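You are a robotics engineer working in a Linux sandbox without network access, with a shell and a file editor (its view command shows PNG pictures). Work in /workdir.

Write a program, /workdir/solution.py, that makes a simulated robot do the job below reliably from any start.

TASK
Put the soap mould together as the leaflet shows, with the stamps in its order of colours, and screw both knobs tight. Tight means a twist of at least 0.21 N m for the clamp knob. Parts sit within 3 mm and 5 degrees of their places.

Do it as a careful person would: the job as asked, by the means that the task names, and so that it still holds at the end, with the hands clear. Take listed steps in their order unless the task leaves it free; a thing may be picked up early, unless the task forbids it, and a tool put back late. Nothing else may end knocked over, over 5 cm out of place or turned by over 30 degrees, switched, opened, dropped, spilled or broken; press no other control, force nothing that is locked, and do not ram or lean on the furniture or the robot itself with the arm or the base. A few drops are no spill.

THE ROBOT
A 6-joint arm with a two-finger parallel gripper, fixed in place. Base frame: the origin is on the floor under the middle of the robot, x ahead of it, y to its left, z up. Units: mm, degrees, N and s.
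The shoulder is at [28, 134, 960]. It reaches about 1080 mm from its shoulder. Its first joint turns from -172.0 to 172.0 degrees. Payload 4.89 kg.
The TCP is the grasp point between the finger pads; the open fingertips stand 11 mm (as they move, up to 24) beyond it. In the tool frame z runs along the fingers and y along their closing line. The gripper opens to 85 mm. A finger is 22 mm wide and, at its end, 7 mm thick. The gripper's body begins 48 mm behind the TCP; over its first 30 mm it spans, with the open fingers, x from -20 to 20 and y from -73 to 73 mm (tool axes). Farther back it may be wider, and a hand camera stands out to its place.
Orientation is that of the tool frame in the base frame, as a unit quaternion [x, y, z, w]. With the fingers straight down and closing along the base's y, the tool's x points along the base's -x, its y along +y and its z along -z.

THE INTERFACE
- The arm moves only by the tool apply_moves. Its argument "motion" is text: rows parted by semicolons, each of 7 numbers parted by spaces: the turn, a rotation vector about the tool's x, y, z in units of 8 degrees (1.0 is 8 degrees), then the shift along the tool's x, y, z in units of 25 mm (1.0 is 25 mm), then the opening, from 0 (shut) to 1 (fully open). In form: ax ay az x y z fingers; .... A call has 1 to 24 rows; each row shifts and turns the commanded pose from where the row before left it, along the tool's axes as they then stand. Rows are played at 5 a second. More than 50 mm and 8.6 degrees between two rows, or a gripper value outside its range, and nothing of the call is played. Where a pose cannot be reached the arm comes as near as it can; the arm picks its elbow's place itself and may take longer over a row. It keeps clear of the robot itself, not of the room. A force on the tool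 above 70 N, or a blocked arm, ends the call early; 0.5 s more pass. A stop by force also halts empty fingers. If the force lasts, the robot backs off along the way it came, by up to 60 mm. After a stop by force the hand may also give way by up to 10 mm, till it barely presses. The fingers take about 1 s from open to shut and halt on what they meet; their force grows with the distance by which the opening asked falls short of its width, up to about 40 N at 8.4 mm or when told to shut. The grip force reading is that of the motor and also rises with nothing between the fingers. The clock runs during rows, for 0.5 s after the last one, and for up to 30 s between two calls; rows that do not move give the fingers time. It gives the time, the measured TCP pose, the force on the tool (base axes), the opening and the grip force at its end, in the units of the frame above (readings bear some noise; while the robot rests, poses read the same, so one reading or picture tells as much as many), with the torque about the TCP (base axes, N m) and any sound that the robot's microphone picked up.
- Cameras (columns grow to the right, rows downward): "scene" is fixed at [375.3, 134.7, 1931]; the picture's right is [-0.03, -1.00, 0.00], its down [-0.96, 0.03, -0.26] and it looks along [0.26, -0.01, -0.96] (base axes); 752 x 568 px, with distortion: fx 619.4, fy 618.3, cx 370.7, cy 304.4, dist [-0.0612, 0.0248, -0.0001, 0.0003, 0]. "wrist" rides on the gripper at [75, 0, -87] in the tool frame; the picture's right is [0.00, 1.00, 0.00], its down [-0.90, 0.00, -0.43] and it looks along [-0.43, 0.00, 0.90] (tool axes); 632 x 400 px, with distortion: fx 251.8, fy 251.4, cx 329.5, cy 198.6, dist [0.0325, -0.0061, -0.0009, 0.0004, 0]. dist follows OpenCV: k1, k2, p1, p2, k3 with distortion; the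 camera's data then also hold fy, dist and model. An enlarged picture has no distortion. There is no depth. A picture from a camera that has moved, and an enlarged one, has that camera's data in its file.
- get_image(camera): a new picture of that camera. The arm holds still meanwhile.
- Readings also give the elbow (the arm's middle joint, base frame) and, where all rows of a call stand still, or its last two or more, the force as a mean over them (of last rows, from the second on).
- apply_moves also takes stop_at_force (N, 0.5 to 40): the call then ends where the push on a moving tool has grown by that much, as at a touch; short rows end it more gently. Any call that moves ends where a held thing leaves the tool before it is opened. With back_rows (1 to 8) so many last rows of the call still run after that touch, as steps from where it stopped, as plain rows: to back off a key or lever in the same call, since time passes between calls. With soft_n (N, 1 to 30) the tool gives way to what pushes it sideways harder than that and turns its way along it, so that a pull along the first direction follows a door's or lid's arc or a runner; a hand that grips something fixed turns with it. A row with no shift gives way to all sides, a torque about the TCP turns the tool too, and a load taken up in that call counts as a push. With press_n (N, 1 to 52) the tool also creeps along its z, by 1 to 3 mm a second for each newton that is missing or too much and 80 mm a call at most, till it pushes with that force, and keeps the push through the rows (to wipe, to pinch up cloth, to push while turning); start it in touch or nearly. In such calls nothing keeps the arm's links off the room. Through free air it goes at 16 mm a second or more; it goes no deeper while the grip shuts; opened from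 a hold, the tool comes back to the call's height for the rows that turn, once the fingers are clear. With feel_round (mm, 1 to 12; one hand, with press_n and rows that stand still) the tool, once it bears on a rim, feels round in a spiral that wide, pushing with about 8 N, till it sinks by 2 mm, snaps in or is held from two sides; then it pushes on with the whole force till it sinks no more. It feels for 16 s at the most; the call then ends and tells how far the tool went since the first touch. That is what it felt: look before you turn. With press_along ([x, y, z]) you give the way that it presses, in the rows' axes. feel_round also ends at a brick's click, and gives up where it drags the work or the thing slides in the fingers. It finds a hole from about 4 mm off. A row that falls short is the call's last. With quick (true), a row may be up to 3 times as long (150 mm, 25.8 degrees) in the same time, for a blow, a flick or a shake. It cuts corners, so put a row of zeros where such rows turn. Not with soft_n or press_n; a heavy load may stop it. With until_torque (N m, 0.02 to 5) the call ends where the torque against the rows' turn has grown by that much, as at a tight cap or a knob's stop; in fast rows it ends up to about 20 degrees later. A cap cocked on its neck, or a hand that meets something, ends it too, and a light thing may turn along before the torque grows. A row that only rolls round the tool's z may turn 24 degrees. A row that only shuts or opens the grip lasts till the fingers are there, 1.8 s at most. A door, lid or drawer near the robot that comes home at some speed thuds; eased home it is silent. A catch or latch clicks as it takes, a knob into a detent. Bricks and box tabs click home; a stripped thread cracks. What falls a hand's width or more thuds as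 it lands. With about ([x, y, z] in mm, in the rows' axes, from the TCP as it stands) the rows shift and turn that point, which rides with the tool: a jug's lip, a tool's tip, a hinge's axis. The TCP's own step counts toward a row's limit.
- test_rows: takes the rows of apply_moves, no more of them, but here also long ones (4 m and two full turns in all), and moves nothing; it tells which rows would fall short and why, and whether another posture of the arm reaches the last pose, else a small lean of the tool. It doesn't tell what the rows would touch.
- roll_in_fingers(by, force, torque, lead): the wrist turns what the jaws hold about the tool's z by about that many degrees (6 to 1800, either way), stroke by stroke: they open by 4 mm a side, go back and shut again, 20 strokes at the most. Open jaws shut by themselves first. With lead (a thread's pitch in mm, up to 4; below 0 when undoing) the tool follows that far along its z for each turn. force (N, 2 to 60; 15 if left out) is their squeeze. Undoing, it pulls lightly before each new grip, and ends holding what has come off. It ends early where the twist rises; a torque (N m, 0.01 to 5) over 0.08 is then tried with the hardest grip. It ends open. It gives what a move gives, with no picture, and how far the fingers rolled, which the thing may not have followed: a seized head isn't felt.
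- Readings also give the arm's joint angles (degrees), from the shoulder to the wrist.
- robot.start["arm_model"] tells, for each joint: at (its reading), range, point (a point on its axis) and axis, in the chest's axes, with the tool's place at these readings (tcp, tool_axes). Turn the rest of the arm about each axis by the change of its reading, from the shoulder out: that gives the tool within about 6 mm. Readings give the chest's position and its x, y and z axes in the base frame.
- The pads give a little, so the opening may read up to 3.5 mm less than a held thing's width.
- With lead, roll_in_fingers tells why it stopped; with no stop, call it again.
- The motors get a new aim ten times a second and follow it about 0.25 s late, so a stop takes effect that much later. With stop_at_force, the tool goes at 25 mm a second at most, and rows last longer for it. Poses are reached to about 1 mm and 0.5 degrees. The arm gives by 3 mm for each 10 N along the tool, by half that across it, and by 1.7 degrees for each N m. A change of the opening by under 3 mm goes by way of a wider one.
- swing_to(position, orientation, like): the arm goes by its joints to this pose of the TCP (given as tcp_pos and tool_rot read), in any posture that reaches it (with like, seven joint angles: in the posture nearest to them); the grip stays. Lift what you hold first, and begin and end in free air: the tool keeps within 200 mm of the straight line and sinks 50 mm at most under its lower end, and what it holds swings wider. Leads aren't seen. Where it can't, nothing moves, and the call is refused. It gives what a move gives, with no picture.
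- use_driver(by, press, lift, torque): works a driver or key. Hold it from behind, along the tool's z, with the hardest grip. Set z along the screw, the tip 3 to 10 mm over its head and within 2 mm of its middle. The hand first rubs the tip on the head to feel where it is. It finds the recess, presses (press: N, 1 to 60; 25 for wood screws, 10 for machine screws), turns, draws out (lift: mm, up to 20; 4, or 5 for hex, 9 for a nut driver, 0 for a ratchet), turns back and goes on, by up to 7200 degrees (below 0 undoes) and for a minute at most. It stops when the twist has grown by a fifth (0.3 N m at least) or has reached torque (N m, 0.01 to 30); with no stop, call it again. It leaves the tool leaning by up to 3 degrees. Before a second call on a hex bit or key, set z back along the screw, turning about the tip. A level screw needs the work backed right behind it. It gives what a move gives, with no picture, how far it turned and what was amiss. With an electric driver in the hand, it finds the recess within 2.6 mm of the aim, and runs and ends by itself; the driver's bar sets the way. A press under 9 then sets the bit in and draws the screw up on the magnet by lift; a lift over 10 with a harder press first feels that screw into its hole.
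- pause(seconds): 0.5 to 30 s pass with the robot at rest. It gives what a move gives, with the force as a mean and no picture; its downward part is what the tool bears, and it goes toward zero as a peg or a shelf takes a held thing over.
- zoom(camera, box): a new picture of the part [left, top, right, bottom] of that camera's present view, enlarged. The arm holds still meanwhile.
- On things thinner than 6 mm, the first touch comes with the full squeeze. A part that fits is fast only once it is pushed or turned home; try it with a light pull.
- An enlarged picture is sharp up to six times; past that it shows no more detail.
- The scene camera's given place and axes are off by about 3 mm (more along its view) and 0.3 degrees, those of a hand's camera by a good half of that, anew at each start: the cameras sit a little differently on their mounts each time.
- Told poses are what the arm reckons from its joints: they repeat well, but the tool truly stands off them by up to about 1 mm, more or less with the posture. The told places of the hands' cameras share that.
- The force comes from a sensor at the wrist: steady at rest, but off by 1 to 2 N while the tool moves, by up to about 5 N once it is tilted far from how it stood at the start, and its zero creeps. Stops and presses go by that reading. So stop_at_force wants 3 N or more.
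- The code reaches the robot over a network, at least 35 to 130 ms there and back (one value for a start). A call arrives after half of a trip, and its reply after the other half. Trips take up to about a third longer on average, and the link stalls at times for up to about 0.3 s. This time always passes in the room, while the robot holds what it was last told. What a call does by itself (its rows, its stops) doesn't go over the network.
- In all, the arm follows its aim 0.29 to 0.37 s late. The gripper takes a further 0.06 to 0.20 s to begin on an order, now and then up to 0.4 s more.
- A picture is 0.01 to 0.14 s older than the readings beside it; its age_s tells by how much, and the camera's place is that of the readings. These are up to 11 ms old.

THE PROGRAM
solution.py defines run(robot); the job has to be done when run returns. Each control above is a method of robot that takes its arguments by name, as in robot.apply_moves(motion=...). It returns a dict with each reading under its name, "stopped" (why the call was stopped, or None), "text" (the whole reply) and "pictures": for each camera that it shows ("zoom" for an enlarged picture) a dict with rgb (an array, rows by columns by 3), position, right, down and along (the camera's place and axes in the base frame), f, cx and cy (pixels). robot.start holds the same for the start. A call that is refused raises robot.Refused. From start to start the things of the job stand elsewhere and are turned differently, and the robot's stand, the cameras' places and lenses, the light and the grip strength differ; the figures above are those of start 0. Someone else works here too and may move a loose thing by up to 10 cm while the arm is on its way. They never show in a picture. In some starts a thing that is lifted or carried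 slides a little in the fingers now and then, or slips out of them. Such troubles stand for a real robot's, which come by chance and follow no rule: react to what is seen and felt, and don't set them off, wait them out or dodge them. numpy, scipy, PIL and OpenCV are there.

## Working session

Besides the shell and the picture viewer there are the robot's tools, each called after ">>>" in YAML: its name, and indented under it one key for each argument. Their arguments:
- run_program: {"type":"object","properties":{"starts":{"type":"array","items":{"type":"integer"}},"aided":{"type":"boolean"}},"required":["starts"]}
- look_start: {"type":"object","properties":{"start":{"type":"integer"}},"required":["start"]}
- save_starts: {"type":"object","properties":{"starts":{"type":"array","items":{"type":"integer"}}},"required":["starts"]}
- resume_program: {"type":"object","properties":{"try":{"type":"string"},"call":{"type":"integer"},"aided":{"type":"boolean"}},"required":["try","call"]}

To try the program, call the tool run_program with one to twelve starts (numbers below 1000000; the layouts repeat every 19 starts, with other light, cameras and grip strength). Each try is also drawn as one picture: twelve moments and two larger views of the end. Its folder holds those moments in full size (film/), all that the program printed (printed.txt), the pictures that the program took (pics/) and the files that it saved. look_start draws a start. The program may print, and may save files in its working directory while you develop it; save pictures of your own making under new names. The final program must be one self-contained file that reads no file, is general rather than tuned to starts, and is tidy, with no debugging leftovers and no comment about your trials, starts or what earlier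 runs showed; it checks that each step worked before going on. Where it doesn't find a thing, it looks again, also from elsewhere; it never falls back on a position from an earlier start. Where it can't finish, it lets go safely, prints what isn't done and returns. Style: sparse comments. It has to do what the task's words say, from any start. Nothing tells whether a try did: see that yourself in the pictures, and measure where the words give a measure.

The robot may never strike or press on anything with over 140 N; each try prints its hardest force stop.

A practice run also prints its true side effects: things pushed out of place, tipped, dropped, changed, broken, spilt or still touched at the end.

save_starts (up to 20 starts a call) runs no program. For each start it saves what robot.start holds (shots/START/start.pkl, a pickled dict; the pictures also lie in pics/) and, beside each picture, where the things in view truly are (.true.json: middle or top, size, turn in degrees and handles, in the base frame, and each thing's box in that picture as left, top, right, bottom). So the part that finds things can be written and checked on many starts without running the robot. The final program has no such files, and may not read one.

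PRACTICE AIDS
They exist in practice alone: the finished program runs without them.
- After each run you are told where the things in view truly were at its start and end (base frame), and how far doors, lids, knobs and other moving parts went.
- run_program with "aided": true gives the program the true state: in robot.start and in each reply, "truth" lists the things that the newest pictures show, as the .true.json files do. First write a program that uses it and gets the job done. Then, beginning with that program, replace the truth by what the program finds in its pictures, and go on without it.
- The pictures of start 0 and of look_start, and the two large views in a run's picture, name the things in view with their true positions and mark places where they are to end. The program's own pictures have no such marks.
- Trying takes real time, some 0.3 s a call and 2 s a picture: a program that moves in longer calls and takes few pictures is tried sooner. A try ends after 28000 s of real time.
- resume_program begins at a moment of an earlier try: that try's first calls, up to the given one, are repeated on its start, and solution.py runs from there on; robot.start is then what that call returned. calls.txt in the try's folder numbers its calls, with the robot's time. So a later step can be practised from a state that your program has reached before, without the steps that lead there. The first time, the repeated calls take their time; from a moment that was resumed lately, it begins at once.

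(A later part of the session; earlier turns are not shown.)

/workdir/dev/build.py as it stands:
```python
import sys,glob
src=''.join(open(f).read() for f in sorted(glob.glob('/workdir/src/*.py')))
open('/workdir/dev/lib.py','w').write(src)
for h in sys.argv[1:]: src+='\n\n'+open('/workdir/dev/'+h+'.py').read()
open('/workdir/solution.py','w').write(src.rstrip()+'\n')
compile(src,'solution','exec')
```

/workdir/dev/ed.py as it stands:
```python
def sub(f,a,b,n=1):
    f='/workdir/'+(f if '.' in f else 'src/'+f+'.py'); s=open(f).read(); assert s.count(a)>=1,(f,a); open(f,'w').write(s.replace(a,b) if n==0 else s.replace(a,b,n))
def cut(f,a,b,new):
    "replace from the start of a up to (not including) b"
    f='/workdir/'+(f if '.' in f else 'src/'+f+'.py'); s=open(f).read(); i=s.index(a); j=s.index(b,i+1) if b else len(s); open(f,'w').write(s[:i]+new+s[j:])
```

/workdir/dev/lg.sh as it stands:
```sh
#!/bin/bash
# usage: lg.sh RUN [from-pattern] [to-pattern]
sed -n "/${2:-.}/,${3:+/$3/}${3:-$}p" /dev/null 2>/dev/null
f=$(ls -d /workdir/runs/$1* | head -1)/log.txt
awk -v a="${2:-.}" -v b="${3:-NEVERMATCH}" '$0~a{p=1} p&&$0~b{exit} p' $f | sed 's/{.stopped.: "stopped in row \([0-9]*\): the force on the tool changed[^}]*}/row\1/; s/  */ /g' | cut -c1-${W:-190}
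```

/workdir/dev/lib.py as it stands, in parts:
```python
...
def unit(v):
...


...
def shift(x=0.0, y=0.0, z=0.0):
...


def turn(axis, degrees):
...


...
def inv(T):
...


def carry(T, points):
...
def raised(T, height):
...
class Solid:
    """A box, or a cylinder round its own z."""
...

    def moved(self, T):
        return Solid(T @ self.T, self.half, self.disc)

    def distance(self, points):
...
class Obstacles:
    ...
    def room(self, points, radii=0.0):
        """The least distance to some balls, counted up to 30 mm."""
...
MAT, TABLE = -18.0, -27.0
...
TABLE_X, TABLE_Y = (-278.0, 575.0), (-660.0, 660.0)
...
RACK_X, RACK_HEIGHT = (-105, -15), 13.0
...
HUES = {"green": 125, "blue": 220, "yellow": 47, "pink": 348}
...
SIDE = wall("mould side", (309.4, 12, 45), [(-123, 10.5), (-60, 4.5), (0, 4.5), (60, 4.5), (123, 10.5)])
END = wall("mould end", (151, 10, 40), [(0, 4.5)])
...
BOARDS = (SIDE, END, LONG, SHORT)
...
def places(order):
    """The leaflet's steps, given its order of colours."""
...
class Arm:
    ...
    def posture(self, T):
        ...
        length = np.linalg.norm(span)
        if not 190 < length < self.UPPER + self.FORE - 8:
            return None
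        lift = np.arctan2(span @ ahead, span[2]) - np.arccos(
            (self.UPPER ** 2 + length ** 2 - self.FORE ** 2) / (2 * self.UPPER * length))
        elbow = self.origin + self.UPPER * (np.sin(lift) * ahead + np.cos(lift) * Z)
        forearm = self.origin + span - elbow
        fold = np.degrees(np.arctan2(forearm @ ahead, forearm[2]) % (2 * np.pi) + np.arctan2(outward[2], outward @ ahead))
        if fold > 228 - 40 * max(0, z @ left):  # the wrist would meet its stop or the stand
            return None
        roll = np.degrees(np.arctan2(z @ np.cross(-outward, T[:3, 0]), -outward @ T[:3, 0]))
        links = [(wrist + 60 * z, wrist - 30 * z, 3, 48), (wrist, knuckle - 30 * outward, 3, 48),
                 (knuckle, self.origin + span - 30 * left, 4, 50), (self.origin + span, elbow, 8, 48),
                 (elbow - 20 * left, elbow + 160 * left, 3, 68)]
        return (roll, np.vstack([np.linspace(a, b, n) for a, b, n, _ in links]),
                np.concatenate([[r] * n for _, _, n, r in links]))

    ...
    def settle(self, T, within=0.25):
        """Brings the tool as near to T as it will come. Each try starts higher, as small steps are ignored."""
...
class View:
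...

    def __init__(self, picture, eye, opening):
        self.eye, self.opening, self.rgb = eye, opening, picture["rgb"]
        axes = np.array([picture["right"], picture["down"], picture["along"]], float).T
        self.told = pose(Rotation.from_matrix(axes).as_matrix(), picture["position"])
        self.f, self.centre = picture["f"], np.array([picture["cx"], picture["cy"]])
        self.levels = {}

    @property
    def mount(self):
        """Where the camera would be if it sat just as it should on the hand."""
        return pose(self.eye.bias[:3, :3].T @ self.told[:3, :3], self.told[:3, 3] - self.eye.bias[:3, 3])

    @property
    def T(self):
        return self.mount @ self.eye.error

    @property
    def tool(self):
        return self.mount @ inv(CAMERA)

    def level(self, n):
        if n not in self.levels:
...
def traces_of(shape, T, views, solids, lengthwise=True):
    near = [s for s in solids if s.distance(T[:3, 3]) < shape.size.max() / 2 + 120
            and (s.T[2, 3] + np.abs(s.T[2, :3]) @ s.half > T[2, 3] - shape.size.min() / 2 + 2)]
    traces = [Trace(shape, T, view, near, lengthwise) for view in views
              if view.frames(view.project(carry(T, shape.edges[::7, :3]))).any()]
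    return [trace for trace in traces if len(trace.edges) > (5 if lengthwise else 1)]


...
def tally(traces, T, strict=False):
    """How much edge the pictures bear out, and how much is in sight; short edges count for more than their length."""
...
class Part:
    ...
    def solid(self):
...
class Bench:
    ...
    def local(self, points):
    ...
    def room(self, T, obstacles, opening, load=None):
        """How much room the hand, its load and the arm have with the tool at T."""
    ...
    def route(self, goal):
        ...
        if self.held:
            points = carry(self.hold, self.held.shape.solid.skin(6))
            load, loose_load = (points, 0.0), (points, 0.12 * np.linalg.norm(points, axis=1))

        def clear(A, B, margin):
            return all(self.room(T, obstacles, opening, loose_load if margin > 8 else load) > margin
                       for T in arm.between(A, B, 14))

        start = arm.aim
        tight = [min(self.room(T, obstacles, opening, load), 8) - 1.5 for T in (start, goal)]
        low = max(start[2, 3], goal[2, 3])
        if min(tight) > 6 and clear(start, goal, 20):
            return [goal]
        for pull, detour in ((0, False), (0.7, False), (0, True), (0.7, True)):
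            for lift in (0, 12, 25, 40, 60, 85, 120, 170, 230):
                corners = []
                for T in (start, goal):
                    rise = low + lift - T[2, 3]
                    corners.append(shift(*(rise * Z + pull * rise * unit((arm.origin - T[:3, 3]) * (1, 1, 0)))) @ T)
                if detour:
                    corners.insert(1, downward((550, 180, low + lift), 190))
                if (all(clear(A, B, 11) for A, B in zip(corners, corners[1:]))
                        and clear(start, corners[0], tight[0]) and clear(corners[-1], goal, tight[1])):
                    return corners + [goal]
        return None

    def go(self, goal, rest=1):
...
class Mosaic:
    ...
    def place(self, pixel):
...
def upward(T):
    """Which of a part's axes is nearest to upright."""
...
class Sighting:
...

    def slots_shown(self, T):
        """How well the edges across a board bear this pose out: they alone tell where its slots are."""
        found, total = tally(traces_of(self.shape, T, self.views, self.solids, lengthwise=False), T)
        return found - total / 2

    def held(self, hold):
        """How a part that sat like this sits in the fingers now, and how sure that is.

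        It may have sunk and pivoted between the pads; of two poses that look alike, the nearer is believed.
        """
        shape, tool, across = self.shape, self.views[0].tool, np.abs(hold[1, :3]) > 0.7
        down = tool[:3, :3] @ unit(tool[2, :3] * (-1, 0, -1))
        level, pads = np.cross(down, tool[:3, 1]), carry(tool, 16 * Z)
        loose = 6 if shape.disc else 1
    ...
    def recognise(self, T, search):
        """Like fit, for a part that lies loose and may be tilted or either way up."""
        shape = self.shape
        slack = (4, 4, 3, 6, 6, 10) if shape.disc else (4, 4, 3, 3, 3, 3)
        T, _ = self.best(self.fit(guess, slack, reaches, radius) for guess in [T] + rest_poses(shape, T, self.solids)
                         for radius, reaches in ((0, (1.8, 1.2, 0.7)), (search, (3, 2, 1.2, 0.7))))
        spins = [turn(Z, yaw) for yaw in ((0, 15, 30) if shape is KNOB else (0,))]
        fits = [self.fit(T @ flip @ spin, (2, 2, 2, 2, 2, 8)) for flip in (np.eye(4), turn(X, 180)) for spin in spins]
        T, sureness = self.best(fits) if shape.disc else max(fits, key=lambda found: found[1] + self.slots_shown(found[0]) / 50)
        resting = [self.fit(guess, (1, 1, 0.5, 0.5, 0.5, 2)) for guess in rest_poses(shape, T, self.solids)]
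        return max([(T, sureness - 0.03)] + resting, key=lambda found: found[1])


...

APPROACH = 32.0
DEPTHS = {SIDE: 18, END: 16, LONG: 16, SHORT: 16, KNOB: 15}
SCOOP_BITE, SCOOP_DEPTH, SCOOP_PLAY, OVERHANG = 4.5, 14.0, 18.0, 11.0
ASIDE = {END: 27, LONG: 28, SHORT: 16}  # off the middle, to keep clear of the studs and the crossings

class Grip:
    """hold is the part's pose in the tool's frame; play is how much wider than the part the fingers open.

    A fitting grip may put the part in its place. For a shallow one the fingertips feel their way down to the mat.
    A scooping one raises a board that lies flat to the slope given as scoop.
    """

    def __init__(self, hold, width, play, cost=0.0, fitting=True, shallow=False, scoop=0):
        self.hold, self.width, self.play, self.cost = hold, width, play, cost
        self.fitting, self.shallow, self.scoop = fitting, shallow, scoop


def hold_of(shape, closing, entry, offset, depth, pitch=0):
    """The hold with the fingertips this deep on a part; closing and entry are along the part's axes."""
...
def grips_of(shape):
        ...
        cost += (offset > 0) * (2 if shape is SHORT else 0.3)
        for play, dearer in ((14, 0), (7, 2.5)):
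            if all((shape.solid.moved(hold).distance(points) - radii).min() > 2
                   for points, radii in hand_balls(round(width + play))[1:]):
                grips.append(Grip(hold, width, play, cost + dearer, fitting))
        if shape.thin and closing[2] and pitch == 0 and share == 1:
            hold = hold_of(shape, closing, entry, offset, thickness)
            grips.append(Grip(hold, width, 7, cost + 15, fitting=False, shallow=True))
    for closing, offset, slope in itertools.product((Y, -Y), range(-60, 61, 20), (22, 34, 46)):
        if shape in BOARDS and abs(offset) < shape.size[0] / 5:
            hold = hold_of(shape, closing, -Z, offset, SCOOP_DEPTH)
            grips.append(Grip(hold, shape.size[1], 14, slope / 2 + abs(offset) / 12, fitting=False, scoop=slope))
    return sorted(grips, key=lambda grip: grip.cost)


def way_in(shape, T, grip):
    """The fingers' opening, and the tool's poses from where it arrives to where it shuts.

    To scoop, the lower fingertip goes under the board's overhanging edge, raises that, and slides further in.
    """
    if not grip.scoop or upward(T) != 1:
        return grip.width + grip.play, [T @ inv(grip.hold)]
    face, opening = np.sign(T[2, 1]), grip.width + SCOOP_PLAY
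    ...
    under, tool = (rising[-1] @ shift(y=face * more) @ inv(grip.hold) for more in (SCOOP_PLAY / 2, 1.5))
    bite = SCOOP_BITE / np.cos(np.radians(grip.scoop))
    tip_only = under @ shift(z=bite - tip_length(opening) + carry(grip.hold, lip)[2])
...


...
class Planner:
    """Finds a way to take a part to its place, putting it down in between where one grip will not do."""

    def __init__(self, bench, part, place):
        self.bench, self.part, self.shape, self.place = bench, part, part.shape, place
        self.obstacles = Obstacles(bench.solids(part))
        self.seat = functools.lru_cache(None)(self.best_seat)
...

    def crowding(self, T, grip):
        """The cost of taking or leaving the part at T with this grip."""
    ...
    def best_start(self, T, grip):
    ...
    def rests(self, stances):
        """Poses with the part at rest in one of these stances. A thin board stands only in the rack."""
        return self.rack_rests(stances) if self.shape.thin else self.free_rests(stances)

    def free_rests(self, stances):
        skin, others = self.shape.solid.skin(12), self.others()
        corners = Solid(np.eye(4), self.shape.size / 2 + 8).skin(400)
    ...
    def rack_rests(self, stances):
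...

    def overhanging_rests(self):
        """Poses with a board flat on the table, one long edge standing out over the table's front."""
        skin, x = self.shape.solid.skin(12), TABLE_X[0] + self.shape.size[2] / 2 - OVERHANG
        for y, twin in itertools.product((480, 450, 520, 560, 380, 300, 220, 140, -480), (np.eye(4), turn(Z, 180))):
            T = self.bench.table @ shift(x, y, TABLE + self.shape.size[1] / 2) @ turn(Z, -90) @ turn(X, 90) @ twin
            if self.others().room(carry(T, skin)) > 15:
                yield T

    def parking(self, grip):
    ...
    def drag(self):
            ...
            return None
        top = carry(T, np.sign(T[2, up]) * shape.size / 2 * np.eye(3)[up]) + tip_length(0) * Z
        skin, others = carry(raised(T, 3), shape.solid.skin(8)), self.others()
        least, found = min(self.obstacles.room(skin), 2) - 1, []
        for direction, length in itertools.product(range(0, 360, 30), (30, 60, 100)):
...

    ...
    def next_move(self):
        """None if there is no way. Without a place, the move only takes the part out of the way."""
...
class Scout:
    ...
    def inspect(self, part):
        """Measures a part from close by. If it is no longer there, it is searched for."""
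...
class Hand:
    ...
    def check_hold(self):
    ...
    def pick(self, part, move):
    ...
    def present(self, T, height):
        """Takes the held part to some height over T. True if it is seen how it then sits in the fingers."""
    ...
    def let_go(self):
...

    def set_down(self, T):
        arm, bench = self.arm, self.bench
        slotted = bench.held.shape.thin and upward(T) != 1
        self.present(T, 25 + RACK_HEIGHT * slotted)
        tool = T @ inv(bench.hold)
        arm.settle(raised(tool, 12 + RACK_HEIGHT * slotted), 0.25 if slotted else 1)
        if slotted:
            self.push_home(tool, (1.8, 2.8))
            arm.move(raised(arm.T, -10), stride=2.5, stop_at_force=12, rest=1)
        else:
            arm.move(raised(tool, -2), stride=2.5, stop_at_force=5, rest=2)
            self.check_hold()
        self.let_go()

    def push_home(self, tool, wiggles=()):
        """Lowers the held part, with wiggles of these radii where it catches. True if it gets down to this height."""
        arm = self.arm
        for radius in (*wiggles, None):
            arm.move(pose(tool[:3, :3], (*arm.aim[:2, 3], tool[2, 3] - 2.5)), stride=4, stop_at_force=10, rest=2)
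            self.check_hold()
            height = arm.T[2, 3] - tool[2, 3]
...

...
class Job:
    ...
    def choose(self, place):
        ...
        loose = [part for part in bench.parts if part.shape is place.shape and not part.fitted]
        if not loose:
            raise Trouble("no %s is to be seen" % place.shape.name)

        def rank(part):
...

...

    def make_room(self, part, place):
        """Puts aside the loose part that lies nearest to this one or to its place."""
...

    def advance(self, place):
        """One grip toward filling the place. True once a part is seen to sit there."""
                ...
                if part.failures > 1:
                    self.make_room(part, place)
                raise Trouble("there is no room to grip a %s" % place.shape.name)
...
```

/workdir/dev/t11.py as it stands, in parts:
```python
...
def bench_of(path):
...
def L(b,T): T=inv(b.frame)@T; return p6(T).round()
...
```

```bash
cd /workdir && W=170 dev/lg.sh 032_start69 "DROP long" "RECOVERED long" | grep -v "stock.* 0\.[0-5]" | head -70; echo; W=170 dev/lg.sh 032_start81 "DROP long" "RECOVERED long" | grep -v "stock.* 0\.[0-5]" | head -40;  echo; W=170 dev/lg.sh 032_start61 "DROP short divider 0.22" "RECOVERED" | grep -v "stock.* 0\.[0-5]" | head -40
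```

```text
 487 677.6 DROP long divider 0.43 [-51.9 233.3 123.2 0.2 0.1 19.2]
 488 677.6 apply_moves {'heard': 'thud'} F [0.7, -0.8, 1.7] w 28.8 0.1 z 916.7
 489 680.8 TROUBLE dropped on purpose
 506 689.5 stock#69 long divider [-40.2 210.8 -3.6 89.8 -0.1 21.8] 0.95
 506 689.5 stock#70 long divider [-36.2 212.4 -3.6 89.8 -0.1 21.8] 0.73
 512 699.0 inspect#73 long divider [-40.1 211. -3.7 89.7 -0. 21.7] [ 0.2 -0.1 -0.2] 0.98
 512 699.0 plan stage c32.3 play 7 tool [ -40.2 211.1 17. -179.7 0. -158.3] -> [-269. 520. -4.3 180. 0. 90. ]
 516 705.8 pick#74 [ 0.1 0.1 0.1 -0. -0. 0. ] 0.97
 525 716.5 hold#75 [ 0.1 0.1 0.3 -0.1 0.2 -0. ] 0.96 w 40.0 
 528 722.5 hold#76 [ 0. 0. 0.1 0.3 -0.4 -0. ] 0.96 w 40.0 
 532 727.2 apply_moves row7 F [0.4, -1.5, 1.9] w 40.0 33.6 z 762.4
 539 740.4 inspect#77 long divider [-269. 520.2 -24.5 89.7 -0. -90.3] [-0.2 -2.3 -0.1] 0.93
 539 740.4 plan stage c17.7 play 14 tool [-299.6 480.3 -24.3 90.3 0. 89.7] -> [-20. 302. 32.4 180. 0. 180. ]
 544 749.2 pick#78 [ 0. -0.1 -0.1 -0.1 -0. -0. ] 0.85
 551 760.1 shut long divider [ 0. 0.1 0.3 0. -0.4 0.2] F [ 1.8 -0.5 1.1] M [0.07, 0.28, 0.11]
 552 760.1 apply_moves {'stopped': 'stopped in row 7: the held thing left the tool; the commanded pose is now the measured one'} F [1.8, -0.5, 0.5] w 0.0 25.0 z 811.3
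 552 762.6 TROUBLE the long divider did not come up
 569 774.1 stock#79 long divider [-272.3 520.7 -24.6 -90. -0.1 84.8] 0.96
 574 785.0 inspect#83 long divider [-272.2 521. -24.4 -89.9 0.1 84.7] [ 0.3 -0.2 -0.1] 0.98
 574 785.0 plan stage c19.0 play 14 tool [-302.5 523.8 -24.4 -90.1 -0.1 -95.3] -> [-60. 302. 32.4 180. 0. 180. ]
 578 790.5 pick#84 [-0.4 0.3 -0.4 0.4 0.1 -0. ] 0.81
 588 805.8 TROUBLE the fingers did not close on the long divider
 599 818.5 mould [665.4 175.3 765.9] 0.04
 604 827.1 inspect#85 long divider [-273.1 523.5 -17.7 -162.6 -5.4 89.2] [ 2.8 -7.1 1.5] 0.52
 604 827.1 TROUBLE a long divider is not where it was
 620 834.7 stock#86 long divider [-253.8 519.3 -24.9 -90.2 -0.1 84.6] 0.97
 620 834.7 stock#88 long divider [-260.1 520.7 -26.2 -90.1 0.6 89.6] 0.67
 625 847.6 inspect#90 long divider [-253.7 519.5 -24.4 -90. 0.1 84.7] [ 0.2 -0.5 -0. ] 0.99
 625 847.6 plan stage c39.4 play 7 tool [-258. 473.7 -3.6 180. 0.1 84.7] -> [-269. 474. -4.3 180. 0. 90. ]
 629 857.1 pick#91 [-0.1 0.2 -0.1 0. 0.1 -0.3] 0.29
 629 857.1 TROUBLE a long divider is not where it was
 636 869.1 inspect#92 long divider [-253.8 519.6 -24.6 -90. 0.1 84.6] [0.2 0.2 0. ] 0.90
 636 869.1 plan stage c39.5 play 7 tool [-258.1 473.9 -3.8 180. 0.1 84.6] -> [-269. 474. -4.3 180. 0. 90. ]
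 640 878.1 pick#93 [-0.2 0.2 -0.1 0.1 0. -0.1] 0.74
 652 893.2 hold#94 [-0.2 0.2 0.3 0.5 -0. 0.3] 0.93 w 40.0 
 655 896.0 hold#95 [-0. 0. 0.1 0.1 -0.1 -0.1] 0.94 w 40.0 
 660 902.6 apply_moves row8 F [-0.4, -1.2, 2.5] w 40.0 33.7 z 762.7
 667 916.5 inspect#96 long divider [-268.6 519.8 -24.6 89.7 -0.1 -89.8] [-0.3 0.3 0.1] 0.94
 667 916.5 plan stage c13.3 play 14 tool [-299. 519.8 -24.4 -90.3 -0.1 -89.8] -> [-60. 302. 32.4 180. 0. 180. ]
 671 922.8 pick#97 [ 0. 0.1 0.1 -0.2 -0. -0. ] 0.81
 680 936.8 shut long divider [0.2 0.3 0.5 0.4 0.2 0. ] F [ 1.8 -0. 1.1] M [0.13, 0.3, -0.06]
 684 938.9 hold#98 [-0.1 -0.1 1.7 -1.1 -0.2 0.2] 0.71 w 4.0 
 689 946.9 hold#99 [-0.2 0.7 7.2 -0.3 2. -0.1] 0.96 w 4.0 SLID
 694 953.9 apply_moves row6 F [-0.2, -0.5, 1.7] w 4.0 30.4 z 819.2
 696 960.2 apply_moves row4 F [0.2, -0.4, 2.2] w 4.0 30.2 z 819.1
 698 968.0 push True [-0.7 -0.2 0.8] F [-0.9 -1.2 7.7] w 4.0
 699 968.0 apply_moves row4 F [0.0, -0.1, 2.3] w 4.0 30.4 z 807.4
 707 977.4 inspect#100 long divider [-60.8 302.7 2.7 0.5 0.1 -0. ] [ 0.1 0.9 -0. ] 0.96
 707 977.4 plan final c0.5 play 14 tool [-32.8 302.5 31. 179.5 -0.1 180. ] -> [ 0. 28. 48.4 180. 0. -90. ]
 710 981.6 pick#101 [ 0. -0.2 -0.2 -0.3 0. -0. ] 0.96
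 721 995.0 hold#102 [ 0. -0.2 0.1 0.7 -0.2 0.1] 0.96 w 4.0 

 740 980.9 DROP long divider 0.44 [-47.7 211.7 123.3 0.5 -0.4 25.8]
 742 984.4 TROUBLE dropped on purpose
 759 993.4 stock#115 long divider [-53.8 274.5 -3.7 -90. -0.1 1.6] 0.92
 759 993.4 stock#117 long divider [-49.4 274.6 -3.9 -89.6 -0.1 1.6] 0.68
 765 1005.1 inspect#119 long divider [-53.3 274.4 -3.5 -90.4 0. 1.6] [ 0.5 -0.3 -0.1] 0.97
 765 1005.1 plan stage c28.5 play 7 tool [ -53.3 274.5 17.2 -179.6 -0. -178.4] -> [-278.1 519.1 -4.3 180. 0. -89.7]
 769 1015.4 pick#120 [ 0.1 0.1 -0. 0.1 -0. 0.1] 0.95
 775 1022.5 apply_moves row4 F [0.0, 0.1, 1.9] w 47.4 0.6 z 809.0
 775 1023.8 TROUBLE the fingers met something on their way in
 783 1031.7 inspect#121 long divider [-53.3 274.4 -3.3 -90.1 -0. 1.6] [-0.1 -0.2 0. ] 0.96
 783 1031.7 plan stage c28.5 play 7 tool [ -53.3 274.4 17.4 -179.9 0. -178.4] -> [-278.1 519.1 -4.3 180. 0. -89.7]
 787 1043.3 pick#122 [-0. 0.1 0.1 0. 0. 0.1] 0.97
 795 1052.8 hold#123 [ 0.1 0.3 0.1 -0.1 -0. 0.1] 0.96 w 40.0 
 798 1058.2 hold#124 [ 0. -0. 0.1 -0.3 -0.1 0. ] 0.96 w 40.0 
 800 1060.2 apply_moves row7 F [-0.5, 0.6, 1.1] w 40.0 26.7 z 762.1
 807 1069.9 inspect#125 long divider [-277.9 519.2 -24.4 90.2 -0.1 -89.6] [ 0.1 -2.6 0.2] 0.99
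 807 1069.9 plan stage c13.3 play 14 tool [-308.3 519. -24.5 -89.8 -0.1 -89.6] -> [-60. 302. 32.4 180. 0. 180. ]
 811 1076.4 pick#126 [-0. -0.3 -0.5 -0.5 -0.1 -0. ] 0.82
 820 1090.8 shut long divider [ 0. 0.9 0.1 -0. 0.1 -0. ] F [-0.1 0.7 1.7] M [-0.08, 0.33, 0.0]
 823 1092.9 hold#127 [ 0.1 -0.4 -0. -0.1 -0. 0. ] 0.57 w 3.8 
 828 1100.7 hold#128 [ 0.3 0.3 10.9 0.2 -0.5 0. ] 0.95 w 3.8 SLID
 833 1107.5 apply_moves row7 F [-0.7, 0.4, 0.8] w 3.8 23.0 z 820.7
 835 1114.0 apply_moves row4 F [-0.5, 0.5, 0.8] w 3.8 23.8 z 820.5
 837 1121.6 push True [ 0.9 -0.4 -0.1] F [-0.3 -0. 4.8] w 3.8
 838 1121.6 apply_moves row5 F [-0.2, 0.6, 1.3] w 3.8 23.4 z 808.5
 846 1130.8 inspect#129 long divider [-59.4 302.7 2.2 0.1 0.1 -0. ] [-0.4 -0.2 0.5] 0.97
 846 1130.8 plan final c0.5 play 14 tool [-31.4 302.6 30.6 179.9 -0.1 180. ] -> [ 0.1 28. 48.4 179.9 0. -90. ]
 849 1135.1 pick#130 [ 0.1 0.2 0.2 0. 0. -0. ] 0.97
 860 1149.0 hold#131 [ 2.1 0.4 -2.4 -0.6 2.7 -0. ] 0.79 w 3.8 SLID

 777 1205.3 DROP short divider 0.22 [-59.9 341.1 109.7 4.4 0.5 -0. ]
 778 1205.3 apply_moves {'heard': 'thud'} F [0.3, -0.9, -0.2] w 28.9 0.0 z 902.8
 779 1208.9 TROUBLE dropped on purpose
 796 1217.8 stock#115 short divider [ -64.3 415.1 12.7 0.6 -1.5 -178.9] 0.62
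 796 1217.8 stock#116 short divider [ -64.3 378.2 12.4 -0.6 -0.8 -179.6] 0.65
 801 1230.3 inspect#117 short divider [-62. 320.4 -2.9 -89.9 -0.3 178. ] [-0.6 0.4 -0.3] 0.96
 801 1230.3 plan stage c45.2 play 7 tool [-113.9 322.2 18.1 179.9 0.3 -2. ] -> [-269. 532. -4.3 180. 0. -90. ]
 805 1240.7 pick#118 [ 0.2 0.4 0.4 -0. 0.1 0.6] 0.78
 817 1256.3 hold#119 [-0.1 0.7 0.4 0. -0.3 0.6] 0.94 w 40.0 
 820 1261.4 hold#120 [-0. -0. 0.4 0.1 -0.2 -0. ] 0.94 w 40.0 
 823 1265.1 apply_moves row8 F [-0.2, -0.6, 0.7] w 40.0 43.4 z 762.0
 829 1275.6 inspect#121 short divider [-269.7 479.4 -24.4 -90. 0.1 90.1] [-0.1 -0.1 -0.2] 0.95
 829 1275.6 plan stage c13.0 play 14 tool [-300.1 479.4 -24.4 -90. -0.1 -89.9] -> [-60. 341. 32.4 180. 0. 180. ]
 833 1281.5 pick#122 [-0.3 -0.3 -1.2 0.2 -0.1 -0.1] 0.84
 840 1293.1 shut short divider [ 0.1 -0.1 -0.7 0.2 0.1 0.1] F [ 1.5 2.2 -2.8] M [-0.09, -0.27, -0.35]
 843 1295.3 hold#123 [-0.1 0.1 -0. 0. 0. -0.1] 0.81 w 4.1 
 847 1303.1 hold#124 [1.3 0.1 0. 0.1 3.7 0.2] 0.87 w 4.1 SLID
 852 1310.0 apply_moves row7 F [-0.4, -0.6, 0.0] w 4.1 40.5 z 805.9
 854 1316.7 apply_moves row4 F [0.6, -0.3, -0.7] w 4.1 40.8 z 806.2
 856 1322.8 apply_moves row4 F [0.2, 0.0, 0.0] w 4.1 40.5 z 805.8
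 856 1324.3 push False [ 1.2 -0.3 8. ] F [0.2 0. 0. ] w 4.1
 857 1324.3 apply_moves row4 F [0.5, -0.4, 0.5] w 4.1 40.3 z 805.8
 863 1333.5 inspect#125 short divider [-57.7 340.6 2.8 0.3 0.2 0.1] [ 0.7 -0.1 -7.2] 0.91
 863 1333.5 plan final c0.1 play 14 tool [ -41.6 340.4 31.1 179.7 -0.2 -179.9] -> [ 16.1 0. 48.4 -180. -0.1 180. ]
 866 1337.4 pick#126 [ 0.1 -0. -0.1 -0. 0.1 -0.1] 0.94
 874 1346.9 hold#127 [-0.3 0.5 -0.2 -0.8 -0. 0.1] 0.93 w 4.1 
```

```bash
cd /workdir && cat > /tmp/e1.py <<'E'
from ed import *
sub('c_arm','228 - 40 *','238 - 45 *')
# solids know their top
sub('a_geometry','''    def moved(self, T):
        return Solid(T @ self.T, self.half, self.disc)
''','''    @property
    def top(self):
        return self.T[2, 3] + np.abs(self.T[2, :3]) @ self.half

    def moved(self, T):
        return Solid(T @ self.T, self.half, self.disc)
''')
sub('d_vision','''            and (s.T[2, 3] + np.abs(s.T[2, :3]) @ s.half > T[2, 3] - shape.size.min() / 2 + 2)]''','''            and s.top > T[2, 3] - shape.size.min() / 2 + 2]''')
# scoop: bite as a part of the grip
sub('g_plan','SCOOP_BITE, SCOOP_DEPTH, SCOOP_PLAY, OVERHANG = 4.5, 14.0, 18.0, 11.0','SCOOP_DEPTH, SCOOP_PLAY, OVERHANG = 14.0, 18.0, 14.0')
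sub('g_plan','''    A scooping one raises a board that lies flat to the slope given as scoop.
    """

    def __init__(self, hold, width, play, cost=0.0, fitting=True, shallow=False, scoop=0):
        self.hold, self.width, self.play, self.cost = hold, width, play, cost
        self.fitting, self.shallow, self.scoop = fitting, shallow, scoop
''','''    A scooping one reaches under a flat board by its bite and raises it to the slope given as scoop.
    """

    def __init__(self, hold, width, play, cost=0.0, fitting=True, shallow=False, scoop=0, bite=0.0):
        self.hold, self.width, self.play, self.cost = hold, width, play, cost
        self.fitting, self.shallow, self.scoop, self.bite = fitting, shallow, scoop, bite
''')
cut('g_plan','    for closing, offset, slope in itertools.product((Y, -Y)','    return sorted(grips','''    scoops = ((22, 11), (34, 10), (22, 4.5), (34, 4.5), (46, 4.5), (54, 4.5))
    for closing, offset, (slope, bite) in itertools.product((Y, -Y), range(-60, 61, 20), scoops):
        if shape in BOARDS and abs(offset) < shape.size[0] / 5:
            hold, cost = hold_of(shape, closing, -Z, offset, SCOOP_DEPTH), slope / 2 + abs(offset) / 12 + 8 - bite
            grips.append(Grip(hold, shape.size[1], 14, cost, fitting=False, scoop=slope, bite=bite))
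''')
sub('g_plan','bite = SCOOP_BITE / np.cos','bite = grip.bite / np.cos')
# drag
sub('g_plan','''        skin, others = carry(raised(T, 3), shape.solid.skin(8)), self.others()
''','''        skin = carry(raised(T, 3), shape.solid.skin(8))
        others = Obstacles([solid for solid in self.obstacles.solids if solid.top > skin[:, 2].min()])
''')
# make room
sub('g_plan','''    def __init__(self, bench, part, place):
        self.bench, self.part, self.shape, self.place = bench, part, part.shape, place
''','''    def __init__(self, bench, part, place, shunned=None):
        self.bench, self.part, self.shape, self.place, self.shunned = bench, part, part.shape, place, shunned
''')
sub('g_plan','''        """Poses with the part at rest in one of these stances. A thin board stands only in the rack."""
        return self.rack_rests(stances) if self.shape.thin else self.free_rests(stances)
''','''        """Poses with the part at rest in one of these stances. A thin board stands only in the rack."""
        for T in self.rack_rests(stances) if self.shape.thin else self.free_rests(stances):
            if self.shunned is None or self.shape.solid.moved(T).distance(self.shunned).min() > ELBOW_ROOM:
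                yield T
''')
sub('g_plan','APPROACH = 32.0\n','APPROACH, ELBOW_ROOM = 32.0, 50.0\n')
sub('g_plan','''    def overhanging_rests(self):
        """Poses with a board flat on the table, one long edge standing out over the table's front."""
        skin, x = self.shape.solid.skin(12), TABLE_X[0] + self.shape.size[2] / 2 - OVERHANG
        for y, twin in itertools.product((480, 450, 520, 560, 380, 300, 220, 140, -480), (np.eye(4), turn(Z, 180))):
            T = self.bench.table @ shift(x, y, TABLE + self.shape.size[1] / 2) @ turn(Z, -90) @ turn(X, 90) @ twin
            if self.others().room(carry(T, skin)) > 15:
                yield T
''','''    def overhanging(self, y):
        """The pose with a board flat on the table, one long edge standing out over the table's front."""
        _, thickness, width = self.shape.size
        middle = TABLE_X[0] + width / 2 - OVERHANG, y, TABLE + thickness / 2
        return self.bench.table @ shift(*middle) @ turn(Z, -90) @ turn(X, 90)

    def overhanging_rests(self):
        for y, twin in itertools.product(OVERHANG_SPOTS, (np.eye(4), turn(Z, 180))):
            if self.others().room(carry(self.overhanging(y), self.shape.solid.skin(12))) > 15:
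                yield self.overhanging(y) @ twin
''')
sub('g_plan','ASIDE = {END','OVERHANG_SPOTS = (480, 450, 520, 560, 380, 300, 220, 140, -480)\nASIDE = {END')
cut('h_job','    def make_room(self, part, place):','    def advance(','''    def make_room(self, planner):
        """Puts aside the loose part that lies nearest to the planner's part or to where that has to go."""
        bench, part = self.bench, planner.part
        poses = [part.T, bench.mould @ planner.place.T]
        if part.shape in BOARDS and upward(part.T) == 1:
            poses.append(planner.overhanging(OVERHANG_SPOTS[0]))
        points = np.vstack([carry(T, part.shape.solid.skin(10)) for T in poses])
        others = [other for other in bench.parts if other is not part and not other.fitted]
        for other in sorted(others, key=lambda other: other.solid.distance(points).min()):
            if other.solid.distance(points).min() < ELBOW_ROOM:
                self.scout.inspect(other)
                move = Planner(bench, other, None, points).next_move()
                if move:
                    self.hand.pick(other, move)
                    return self.hand.set_down(move.end)

''')
sub('h_job','self.make_room(part, place)','self.make_room(planner)')
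# set_down
cut('h_job','    def set_down(self, T):','    def push_home(','''    def set_down(self, T):
        arm, bench = self.arm, self.bench
        if bench.held.shape.thin and upward(T) != 1:
            for _ in range(3):
                self.present(T, 25 + RACK_HEIGHT)
                tool = T @ inv(bench.hold)
                arm.settle(raised(tool, 12 + RACK_HEIGHT))
                self.push_home(tool, (1.8, 2.8))
                if arm.T[2, 3] - tool[2, 3] < RACK_HEIGHT - 3:
                    break
            arm.move(raised(arm.T, -10), stride=2.5, stop_at_force=12, rest=1)
        else:
            self.present(T, 25)
            tool = T @ inv(bench.hold)
            arm.settle(raised(tool, 12), 1)
            arm.move(raised(tool, -2), stride=2.5, stop_at_force=5, rest=2)
            self.check_hold()
        self.let_go()

''')
# doubt
sub('f_find','''        return max([(T, sureness - 0.03)] + resting, key=lambda found: found[1])
''','''        T, sureness = max([(T, sureness - 0.03)] + resting, key=lambda found: found[1])
        return T, sureness - self.doubt(T)

    def doubt(self, T):
        """It speaks against a pose if it hangs in the air, or if only a board's long edges bear it out."""
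        afloat = Obstacles(self.solids).room(carry(T, self.shape.solid.skin(6)))
        found, total = self.cross_edges(T)
        share = 1 if self.shape.disc else (found + 2) / (total + 2)
        return np.interp(afloat, (3, 25), (0, 0.25)) + np.interp(share, (0.5, 0.75), (0.12, 0))
''')
cut('f_find','    def slots_shown(self, T):','    def held(','''    def cross_edges(self, T):
        return tally(traces_of(self.shape, T, self.views, self.solids, lengthwise=False), T)

    def slots_shown(self, T):
        """How well the edges across a board bear this pose out: they alone tell where its slots are."""
        found, total = self.cross_edges(T)
        return found - total / 2

''')
sub('h_job','''        if not loose:
            raise''','''        if not loose:
            bench.gone = [part for part in bench.gone if part.shape is not place.shape]
            raise''')
# route
sub('e_bench','''                corners = []
                for T in (start, goal):
                    rise = low + lift - T[2, 3]
                    corners.append(shift(*(rise * Z + pull * rise * unit((arm.origin - T[:3, 3]) * (1, 1, 0)))) @ T)
''','''                corners = [corner(T, low + lift - T[2, 3], pull) for T in (start, goal)]
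''')
sub('e_bench','''        start = arm.aim
        tight =''','''        def corner(T, rise, pull):
            if pull is None:  # a load is carried over the table rather than over its edge
                return shift(np.clip(TABLE_X[0] + 110 - self.local(T[:3, 3])[0], 0, rise), 0, rise) @ T
            return shift(*rise * (Z + pull * unit((arm.origin - T[:3, 3]) * (1, 1, 0)))) @ T

        start = arm.aim
        tight =''')
sub('e_bench','''        for pull, detour in ((0, False), (0.7, False), (0, True), (0.7, True)):''','''        for pull, detour in [(None, False)] * bool(self.held) + [(0, False), (0.7, False), (0, True), (0.7, True)]:''')
E
./py /tmp/e1.py && python dev/build.py log fast && cat dev/t15.py && ls runs/033_start100 runs/032_start81 | head -40
```

```text
from t11 import *
for st,k in (('022_start62/state09',9),('022_start62/state09',10),('022_start60/state10',10),('022_start60/state11',11)):
    b,pl=bench_of('runs/%s.pkl'%st); pl=places(list(HUES)*2)[k]
    for p in [p for p in b.parts if p.shape is pl.shape and not p.fitted and upward(p.T)!=2]: print(st,pl.shape.name,L(b,p.T)); chain(b,p,pl)
for st in ('022_start71/state13','022_start71/state12','022_start74/state08'):
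  for face in (90,-90):
    b,pl=bench_of('runs/%s.pkl'%st); p=[p for p in b.parts if p.shape is pl.shape and not p.fitted][0]; print(st,pl.shape.name)
    p.T=b.frame@shift(-170,-140,MAT+pl.shape.size[1]/2)@turn(Z,80)@turn(X,face); chain(b,p,pl)
runs/032_start81:
calls.txt
film
film.png
log.txt
pics
printed.txt
sights.pkl
solution.py
state12.pkl
state13.pkl
state14.pkl
state15.pkl
state16.pkl
state17.pkl
state18.pkl
state19.pkl

runs/033_start100:
calls.txt
film
film.png
pics
printed.txt
probe.pkl
solution.py
```

```bash
cd /workdir && ls runs/029_start100 runs/029_start119 runs/029_start81 | tr '\n' ' '; cat > dev/t19.py <<'E'
from t11 import *
def chain(b,p,pl):
    for k in range(6):
        t=time.time(); m=Planner(b,p,pl).next_move()
        if not m: print('  NONE',round(time.time()-t)); return
        print('  ','F' if m.final else 'stage','c%.1f'%m.cost,'hold',m.grip.hold[:3,3].round(),'scoop',m.grip.scoop,m.grip.bite,'sh',m.grip.shallow,'tool',L(b,m.start@inv(m.grip.hold)),'->','part',L(b,m.end),round(time.time()-t),'s')
        p.T=m.end
        if m.final: return
for r in ('029_start100','029_start119','029_start81','029_start98'):
    f=sorted(glob.glob('runs/%s/state*.pkl'%r))[0]
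    for shape,k in ((SIDE,9),(END,10)):
        b,pl=bench_of(f); pl=places(list(HUES)*2)[k]
        for p in [p for p in b.parts if p.shape is shape and upward(p.T)!=2]: print(r,b.frame[:2,3].round(),shape.name,L(b,p.T)); chain(b,p,pl)
for st in ('022_start71/state13','022_start71/state12','022_start74/state08','022_start60/state13'):
    b,pl=bench_of('runs/%s.pkl'%st); p=[p for p in b.parts if p.shape is pl.shape and not p.fitted][0]; print(st,b.frame[:2,3].round(),pl.shape.name)
    p.T=b.frame@shift(-170,-140,MAT+pl.shape.size[1]/2)@turn(Z,80)@turn(X,90); chain(b,p,pl)
E
./py dev/t19.py 2>&1 | cut -c1-220
```

```text
runs/029_start100: calls.txt film film.png log.txt pics printed.txt sights.pkl solution.py state14.pkl state15.pkl  runs/029_start119: calls.txt film film.png log.txt pics printed.txt sights.pkl solution.py state14.pkl state15.pkl  runs/029_start81: calls.txt film film.png log.txt pics printed.txt sights.pkl solution.py state14.pkl state15.pkl 029_start100 [715. 176.] mould side [-263.   45.  -20.   90.    0.   90.]
   stage c31.0 hold [-20.   0.  33.] scoop 46 4.5 sh False tool [-296.   65.  -21.   90.    0.   90.] -> part [ 190. -430.   -4.    0.    0.  -90.] 1 s
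   F c0.8 hold [ 0.  0. 29.] scoop 0 0.0 sh False tool [ 190. -430.   24.  180.    0.   90.] -> part [-78.  -0.  18.  -0.   0. -90.] 0 s
029_start100 [715. 176.] mould end [ -33.  506.  -23.  -90.    0. -152.]
   stage c17.3 hold [ 3.  0. 23.] scoop 0 0.0 sh False tool [ -35.  505.    0.  180.   14. -152.] -> part [-272.  560.  -22.  -90.   -0.   90.] 3 s
   stage c13.9 hold [-20.   0.  30.] scoop 22 11 sh False tool [-302.  540.  -22.  -90.    0.  -90.] -> part [-110.  560.   -7.    0.    0.   -0.] 1 s
   F c2.3 hold [27.  0. 28.] scoop 0 0.0 sh False tool [-137.  560.   21.  180.    0.   -0.] -> part [  0. 123.  20.  -0.  -0. 180.] 0 s
029_start119 [715. 175.] mould side [-263.   45.  -21.   90.    0.   90.]
   stage c31.0 hold [-20.   0.  33.] scoop 46 4.5 sh False tool [-296.   65.  -21.   90.    0.   90.] -> part [ 190. -430.   -4.    0.    0.  -90.] 0 s
   F c0.8 hold [ 0.  0. 29.] scoop 0 0.0 sh False tool [ 190. -430.   24.  180.    0.   90.] -> part [-78.   0.  18.  -0.  -0. -90.] 0 s
029_start119 [715. 175.] mould end [-33. 505. -22. -90.   0.  28.]
   stage c16.0 hold [ 3.  0. 21.] scoop 0 0.0 sh False tool [ -35.  504.   -1. -180.   14. -151.] -> part [-272.  560.  -22.  -90.    0.   90.] 3 s
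   stage c13.8 hold [-20.   0.  30.] scoop 22 11 sh False tool [-302.  540.  -22.  -90.    0.  -90.] -> part [-110.  560.   -7.    0.    0.    0.] 2 s
   F c2.2 hold [27.  0. 28.] scoop 0 0.0 sh False tool [-137.  560.   21.  180.    0.    0.] -> part [  0. 123.  20.   0.  -0. 180.] 0 s
029_start81 [715. 175.] mould side [-263.   45.  -21.   90.    0.   90.]
   stage c31.0 hold [-20.   0.  33.] scoop 46 4.5 sh False tool [-296.   65.  -21.   90.    0.   90.] -> part [ 190. -430.   -4.    0.    0.  -90.] 1 s
   F c0.8 hold [ 0.  0. 29.] scoop 0 0.0 sh False tool [ 190. -430.   24.  180.    0.   90.] -> part [-78.  -0.  18.  -0.   0. -90.] 0 s
029_start81 [715. 175.] mould end [ -33.  505.  -22.  -90.   -0. -151.]
   stage c16.1 hold [ 3.  0. 21.] scoop 0 0.0 sh False tool [ -35.  504.   -1. -180.   14. -151.] -> part [-272.  560.  -22.  -90.   -0.   90.] 3 s
   stage c13.9 hold [-20.   0.  30.] scoop 22 11 sh False tool [-302.  540.  -22.  -90.    0.  -90.] -> part [-110.  560.   -7.    0.    0.    0.] 2 s
   F c2.3 hold [27.  0. 28.] scoop 0 0.0 sh False tool [-137.  560.   21.  180.    0.    0.] -> part [  0. 123.  20.  -0.  -0. 180.] 0 s
029_start98 [765. 175.] mould end [-48. 480. -22.  91.  -0. 176.]
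   stage c23.0 hold [45.  0. 19.] scoop 0 0.0 sh False tool [-93. 484.  -2. 179.   0.  -4.] -> part [-272.  450.  -22.   90.    0.  -90.] 11 s
   stage c12.8 hold [ 0.  0. 30.] scoop 22 11 sh False tool [-302.  450.  -22.   90.    0.   90.] -> part [-140. -250.    2.    0.    0.  -90.] 2 s
   F c1.9 hold [27.  0. 28.] scoop 0 0.0 sh False tool [-140. -223.   30. -180.    0.  -90.] -> part [  0. 123.  20.  -0.  -0. 180.] 0 s
022_start71/state13 [816. 225.] short divider
   stage c28.6 hold [ 0.  0. 21.] scoop 0 0.0 sh True tool [-170. -140.    5.  180.    0.   80.] -> part [-272.  520.  -25.   90.    0.  -90.] 4 s
   stage c13.0 hold [ 0.  0. 30.] scoop 22 11 sh False tool [-302.  520.  -25.  -90.    0.  -90.] -> part [-60. 302.   2.   0.   0.   0.] 1 s
   F c3.0 hold [16.  0. 28.] scoop 0 0.0 sh False tool [-44. 302.  30. 180.   0. 180.] -> part [-0. -0. 20.  0. -0. -0.] 0 s
022_start71/state12 [816. 225.] long divider
   stage c26.0 hold [ 0.  0. 21.] scoop 0 0.0 sh True tool [-170. -140.    5.  180.    0.   80.] -> part [-272.  520.  -25.   90.    0.  -90.] 3 s
   stage c10.4 hold [ 0.  0. 30.] scoop 22 11 sh False tool [-302.  520.  -25.  -90.    0.  -90.] -> part [-60. 302.   2.   0.   0.   0.] 0 s
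   F c0.4 hold [28.  0. 28.] scoop 0 0.0 sh False tool [-32. 302.  30. 180.   0. 180.] -> part [-0. -0. 20. -0. -0. 90.] 0 s
022_start74/state08 [815. 225.] mould side
  NONE 5
022_start60/state13 [765. 175.] short divider
   stage c28.5 hold [ 0.  0. 21.] scoop 0 0.0 sh True tool [-170. -140.    5.  180.    0.   80.] -> part [-272.  560.  -25.   90.    0.  -90.] 2 s
   stage c12.9 hold [ 0.  0. 30.] scoop 22 11 sh False tool [-302.  560.  -25.  -90.    0.  -90.] -> part [-60. 302.   2.   0.   0.   0.] 1 s
   F c3.0 hold [16.  0. 28.] scoop 0 0.0 sh False tool [-44. 302.  30. 180.   0. 180.] -> part [ 0.  0. 20. -0.  0. -0.] 0 s
```

```bash
cd /workdir && cat > dev/t20.py <<'E'
from t11 import *
b,pl=bench_of('runs/022_start74/state08.pkl'); p=[p for p in b.parts if p.shape is pl.shape and not p.fitted][0]
p.T=b.frame@shift(-170,-140,MAT+pl.shape.size[1]/2)@turn(Z,80)@turn(X,90)
print([(q.shape.name,L(b,q.T)[:3].tolist()) for q in b.parts if q is not p and q.solid.distance(p.solid.skin(10)).min()<40])
P=Planner(b,p,pl); rests=list(P.overhanging_rests())
for T in rests[::2]:
    sc=min(((P.best_start(T,g)[0]+g.cost,g.scoop,g.bite) for g in grips_of(SIDE) if g.scoop))
    pu=min(P.crowding(T,g)+g.cost for g in grips_of(SIDE) if not g.scoop and (T@inv(g.hold))[2,2]<-0.9)
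    print(L(b,T)[1],sc,pu)
print(min(P.best_start(p.T,g)[0] for g in grips_of(SIDE)))
print([(q.shape.name,L(b,q.T)[:2].tolist()) for q in b.parts if L(b,q.T)[0]<-180])
E
./py dev/t20.py
```

```text
[('mould side', [-200.0, -0.0, 5.0])]
480.0 (np.float64(9.882586089256217), 22, 11) 0.11197678784006239
450.0 (np.float64(9.891039071452589), 22, 11) 1.6149092072596285
380.0 (np.float64(9.912720845180754), 22, 11) inf
300.0 (np.float64(9.94130372352939), 22, 11) inf
220.0 (np.float64(9.974672973243363), 22, 11) inf
140.0 (np.float64(14.983872754899965), 22, 11) inf
-480.0 (np.float64(27.68296039231806), 46, 4.5) 0.1372175144733187
1.5365997421050681
[('mould side', [-200.0, -0.0]), ('knob', [-260.0, -100.0])]
```

```bash
cd /workdir && python dev/build.py log
```

```text
(no output)
```

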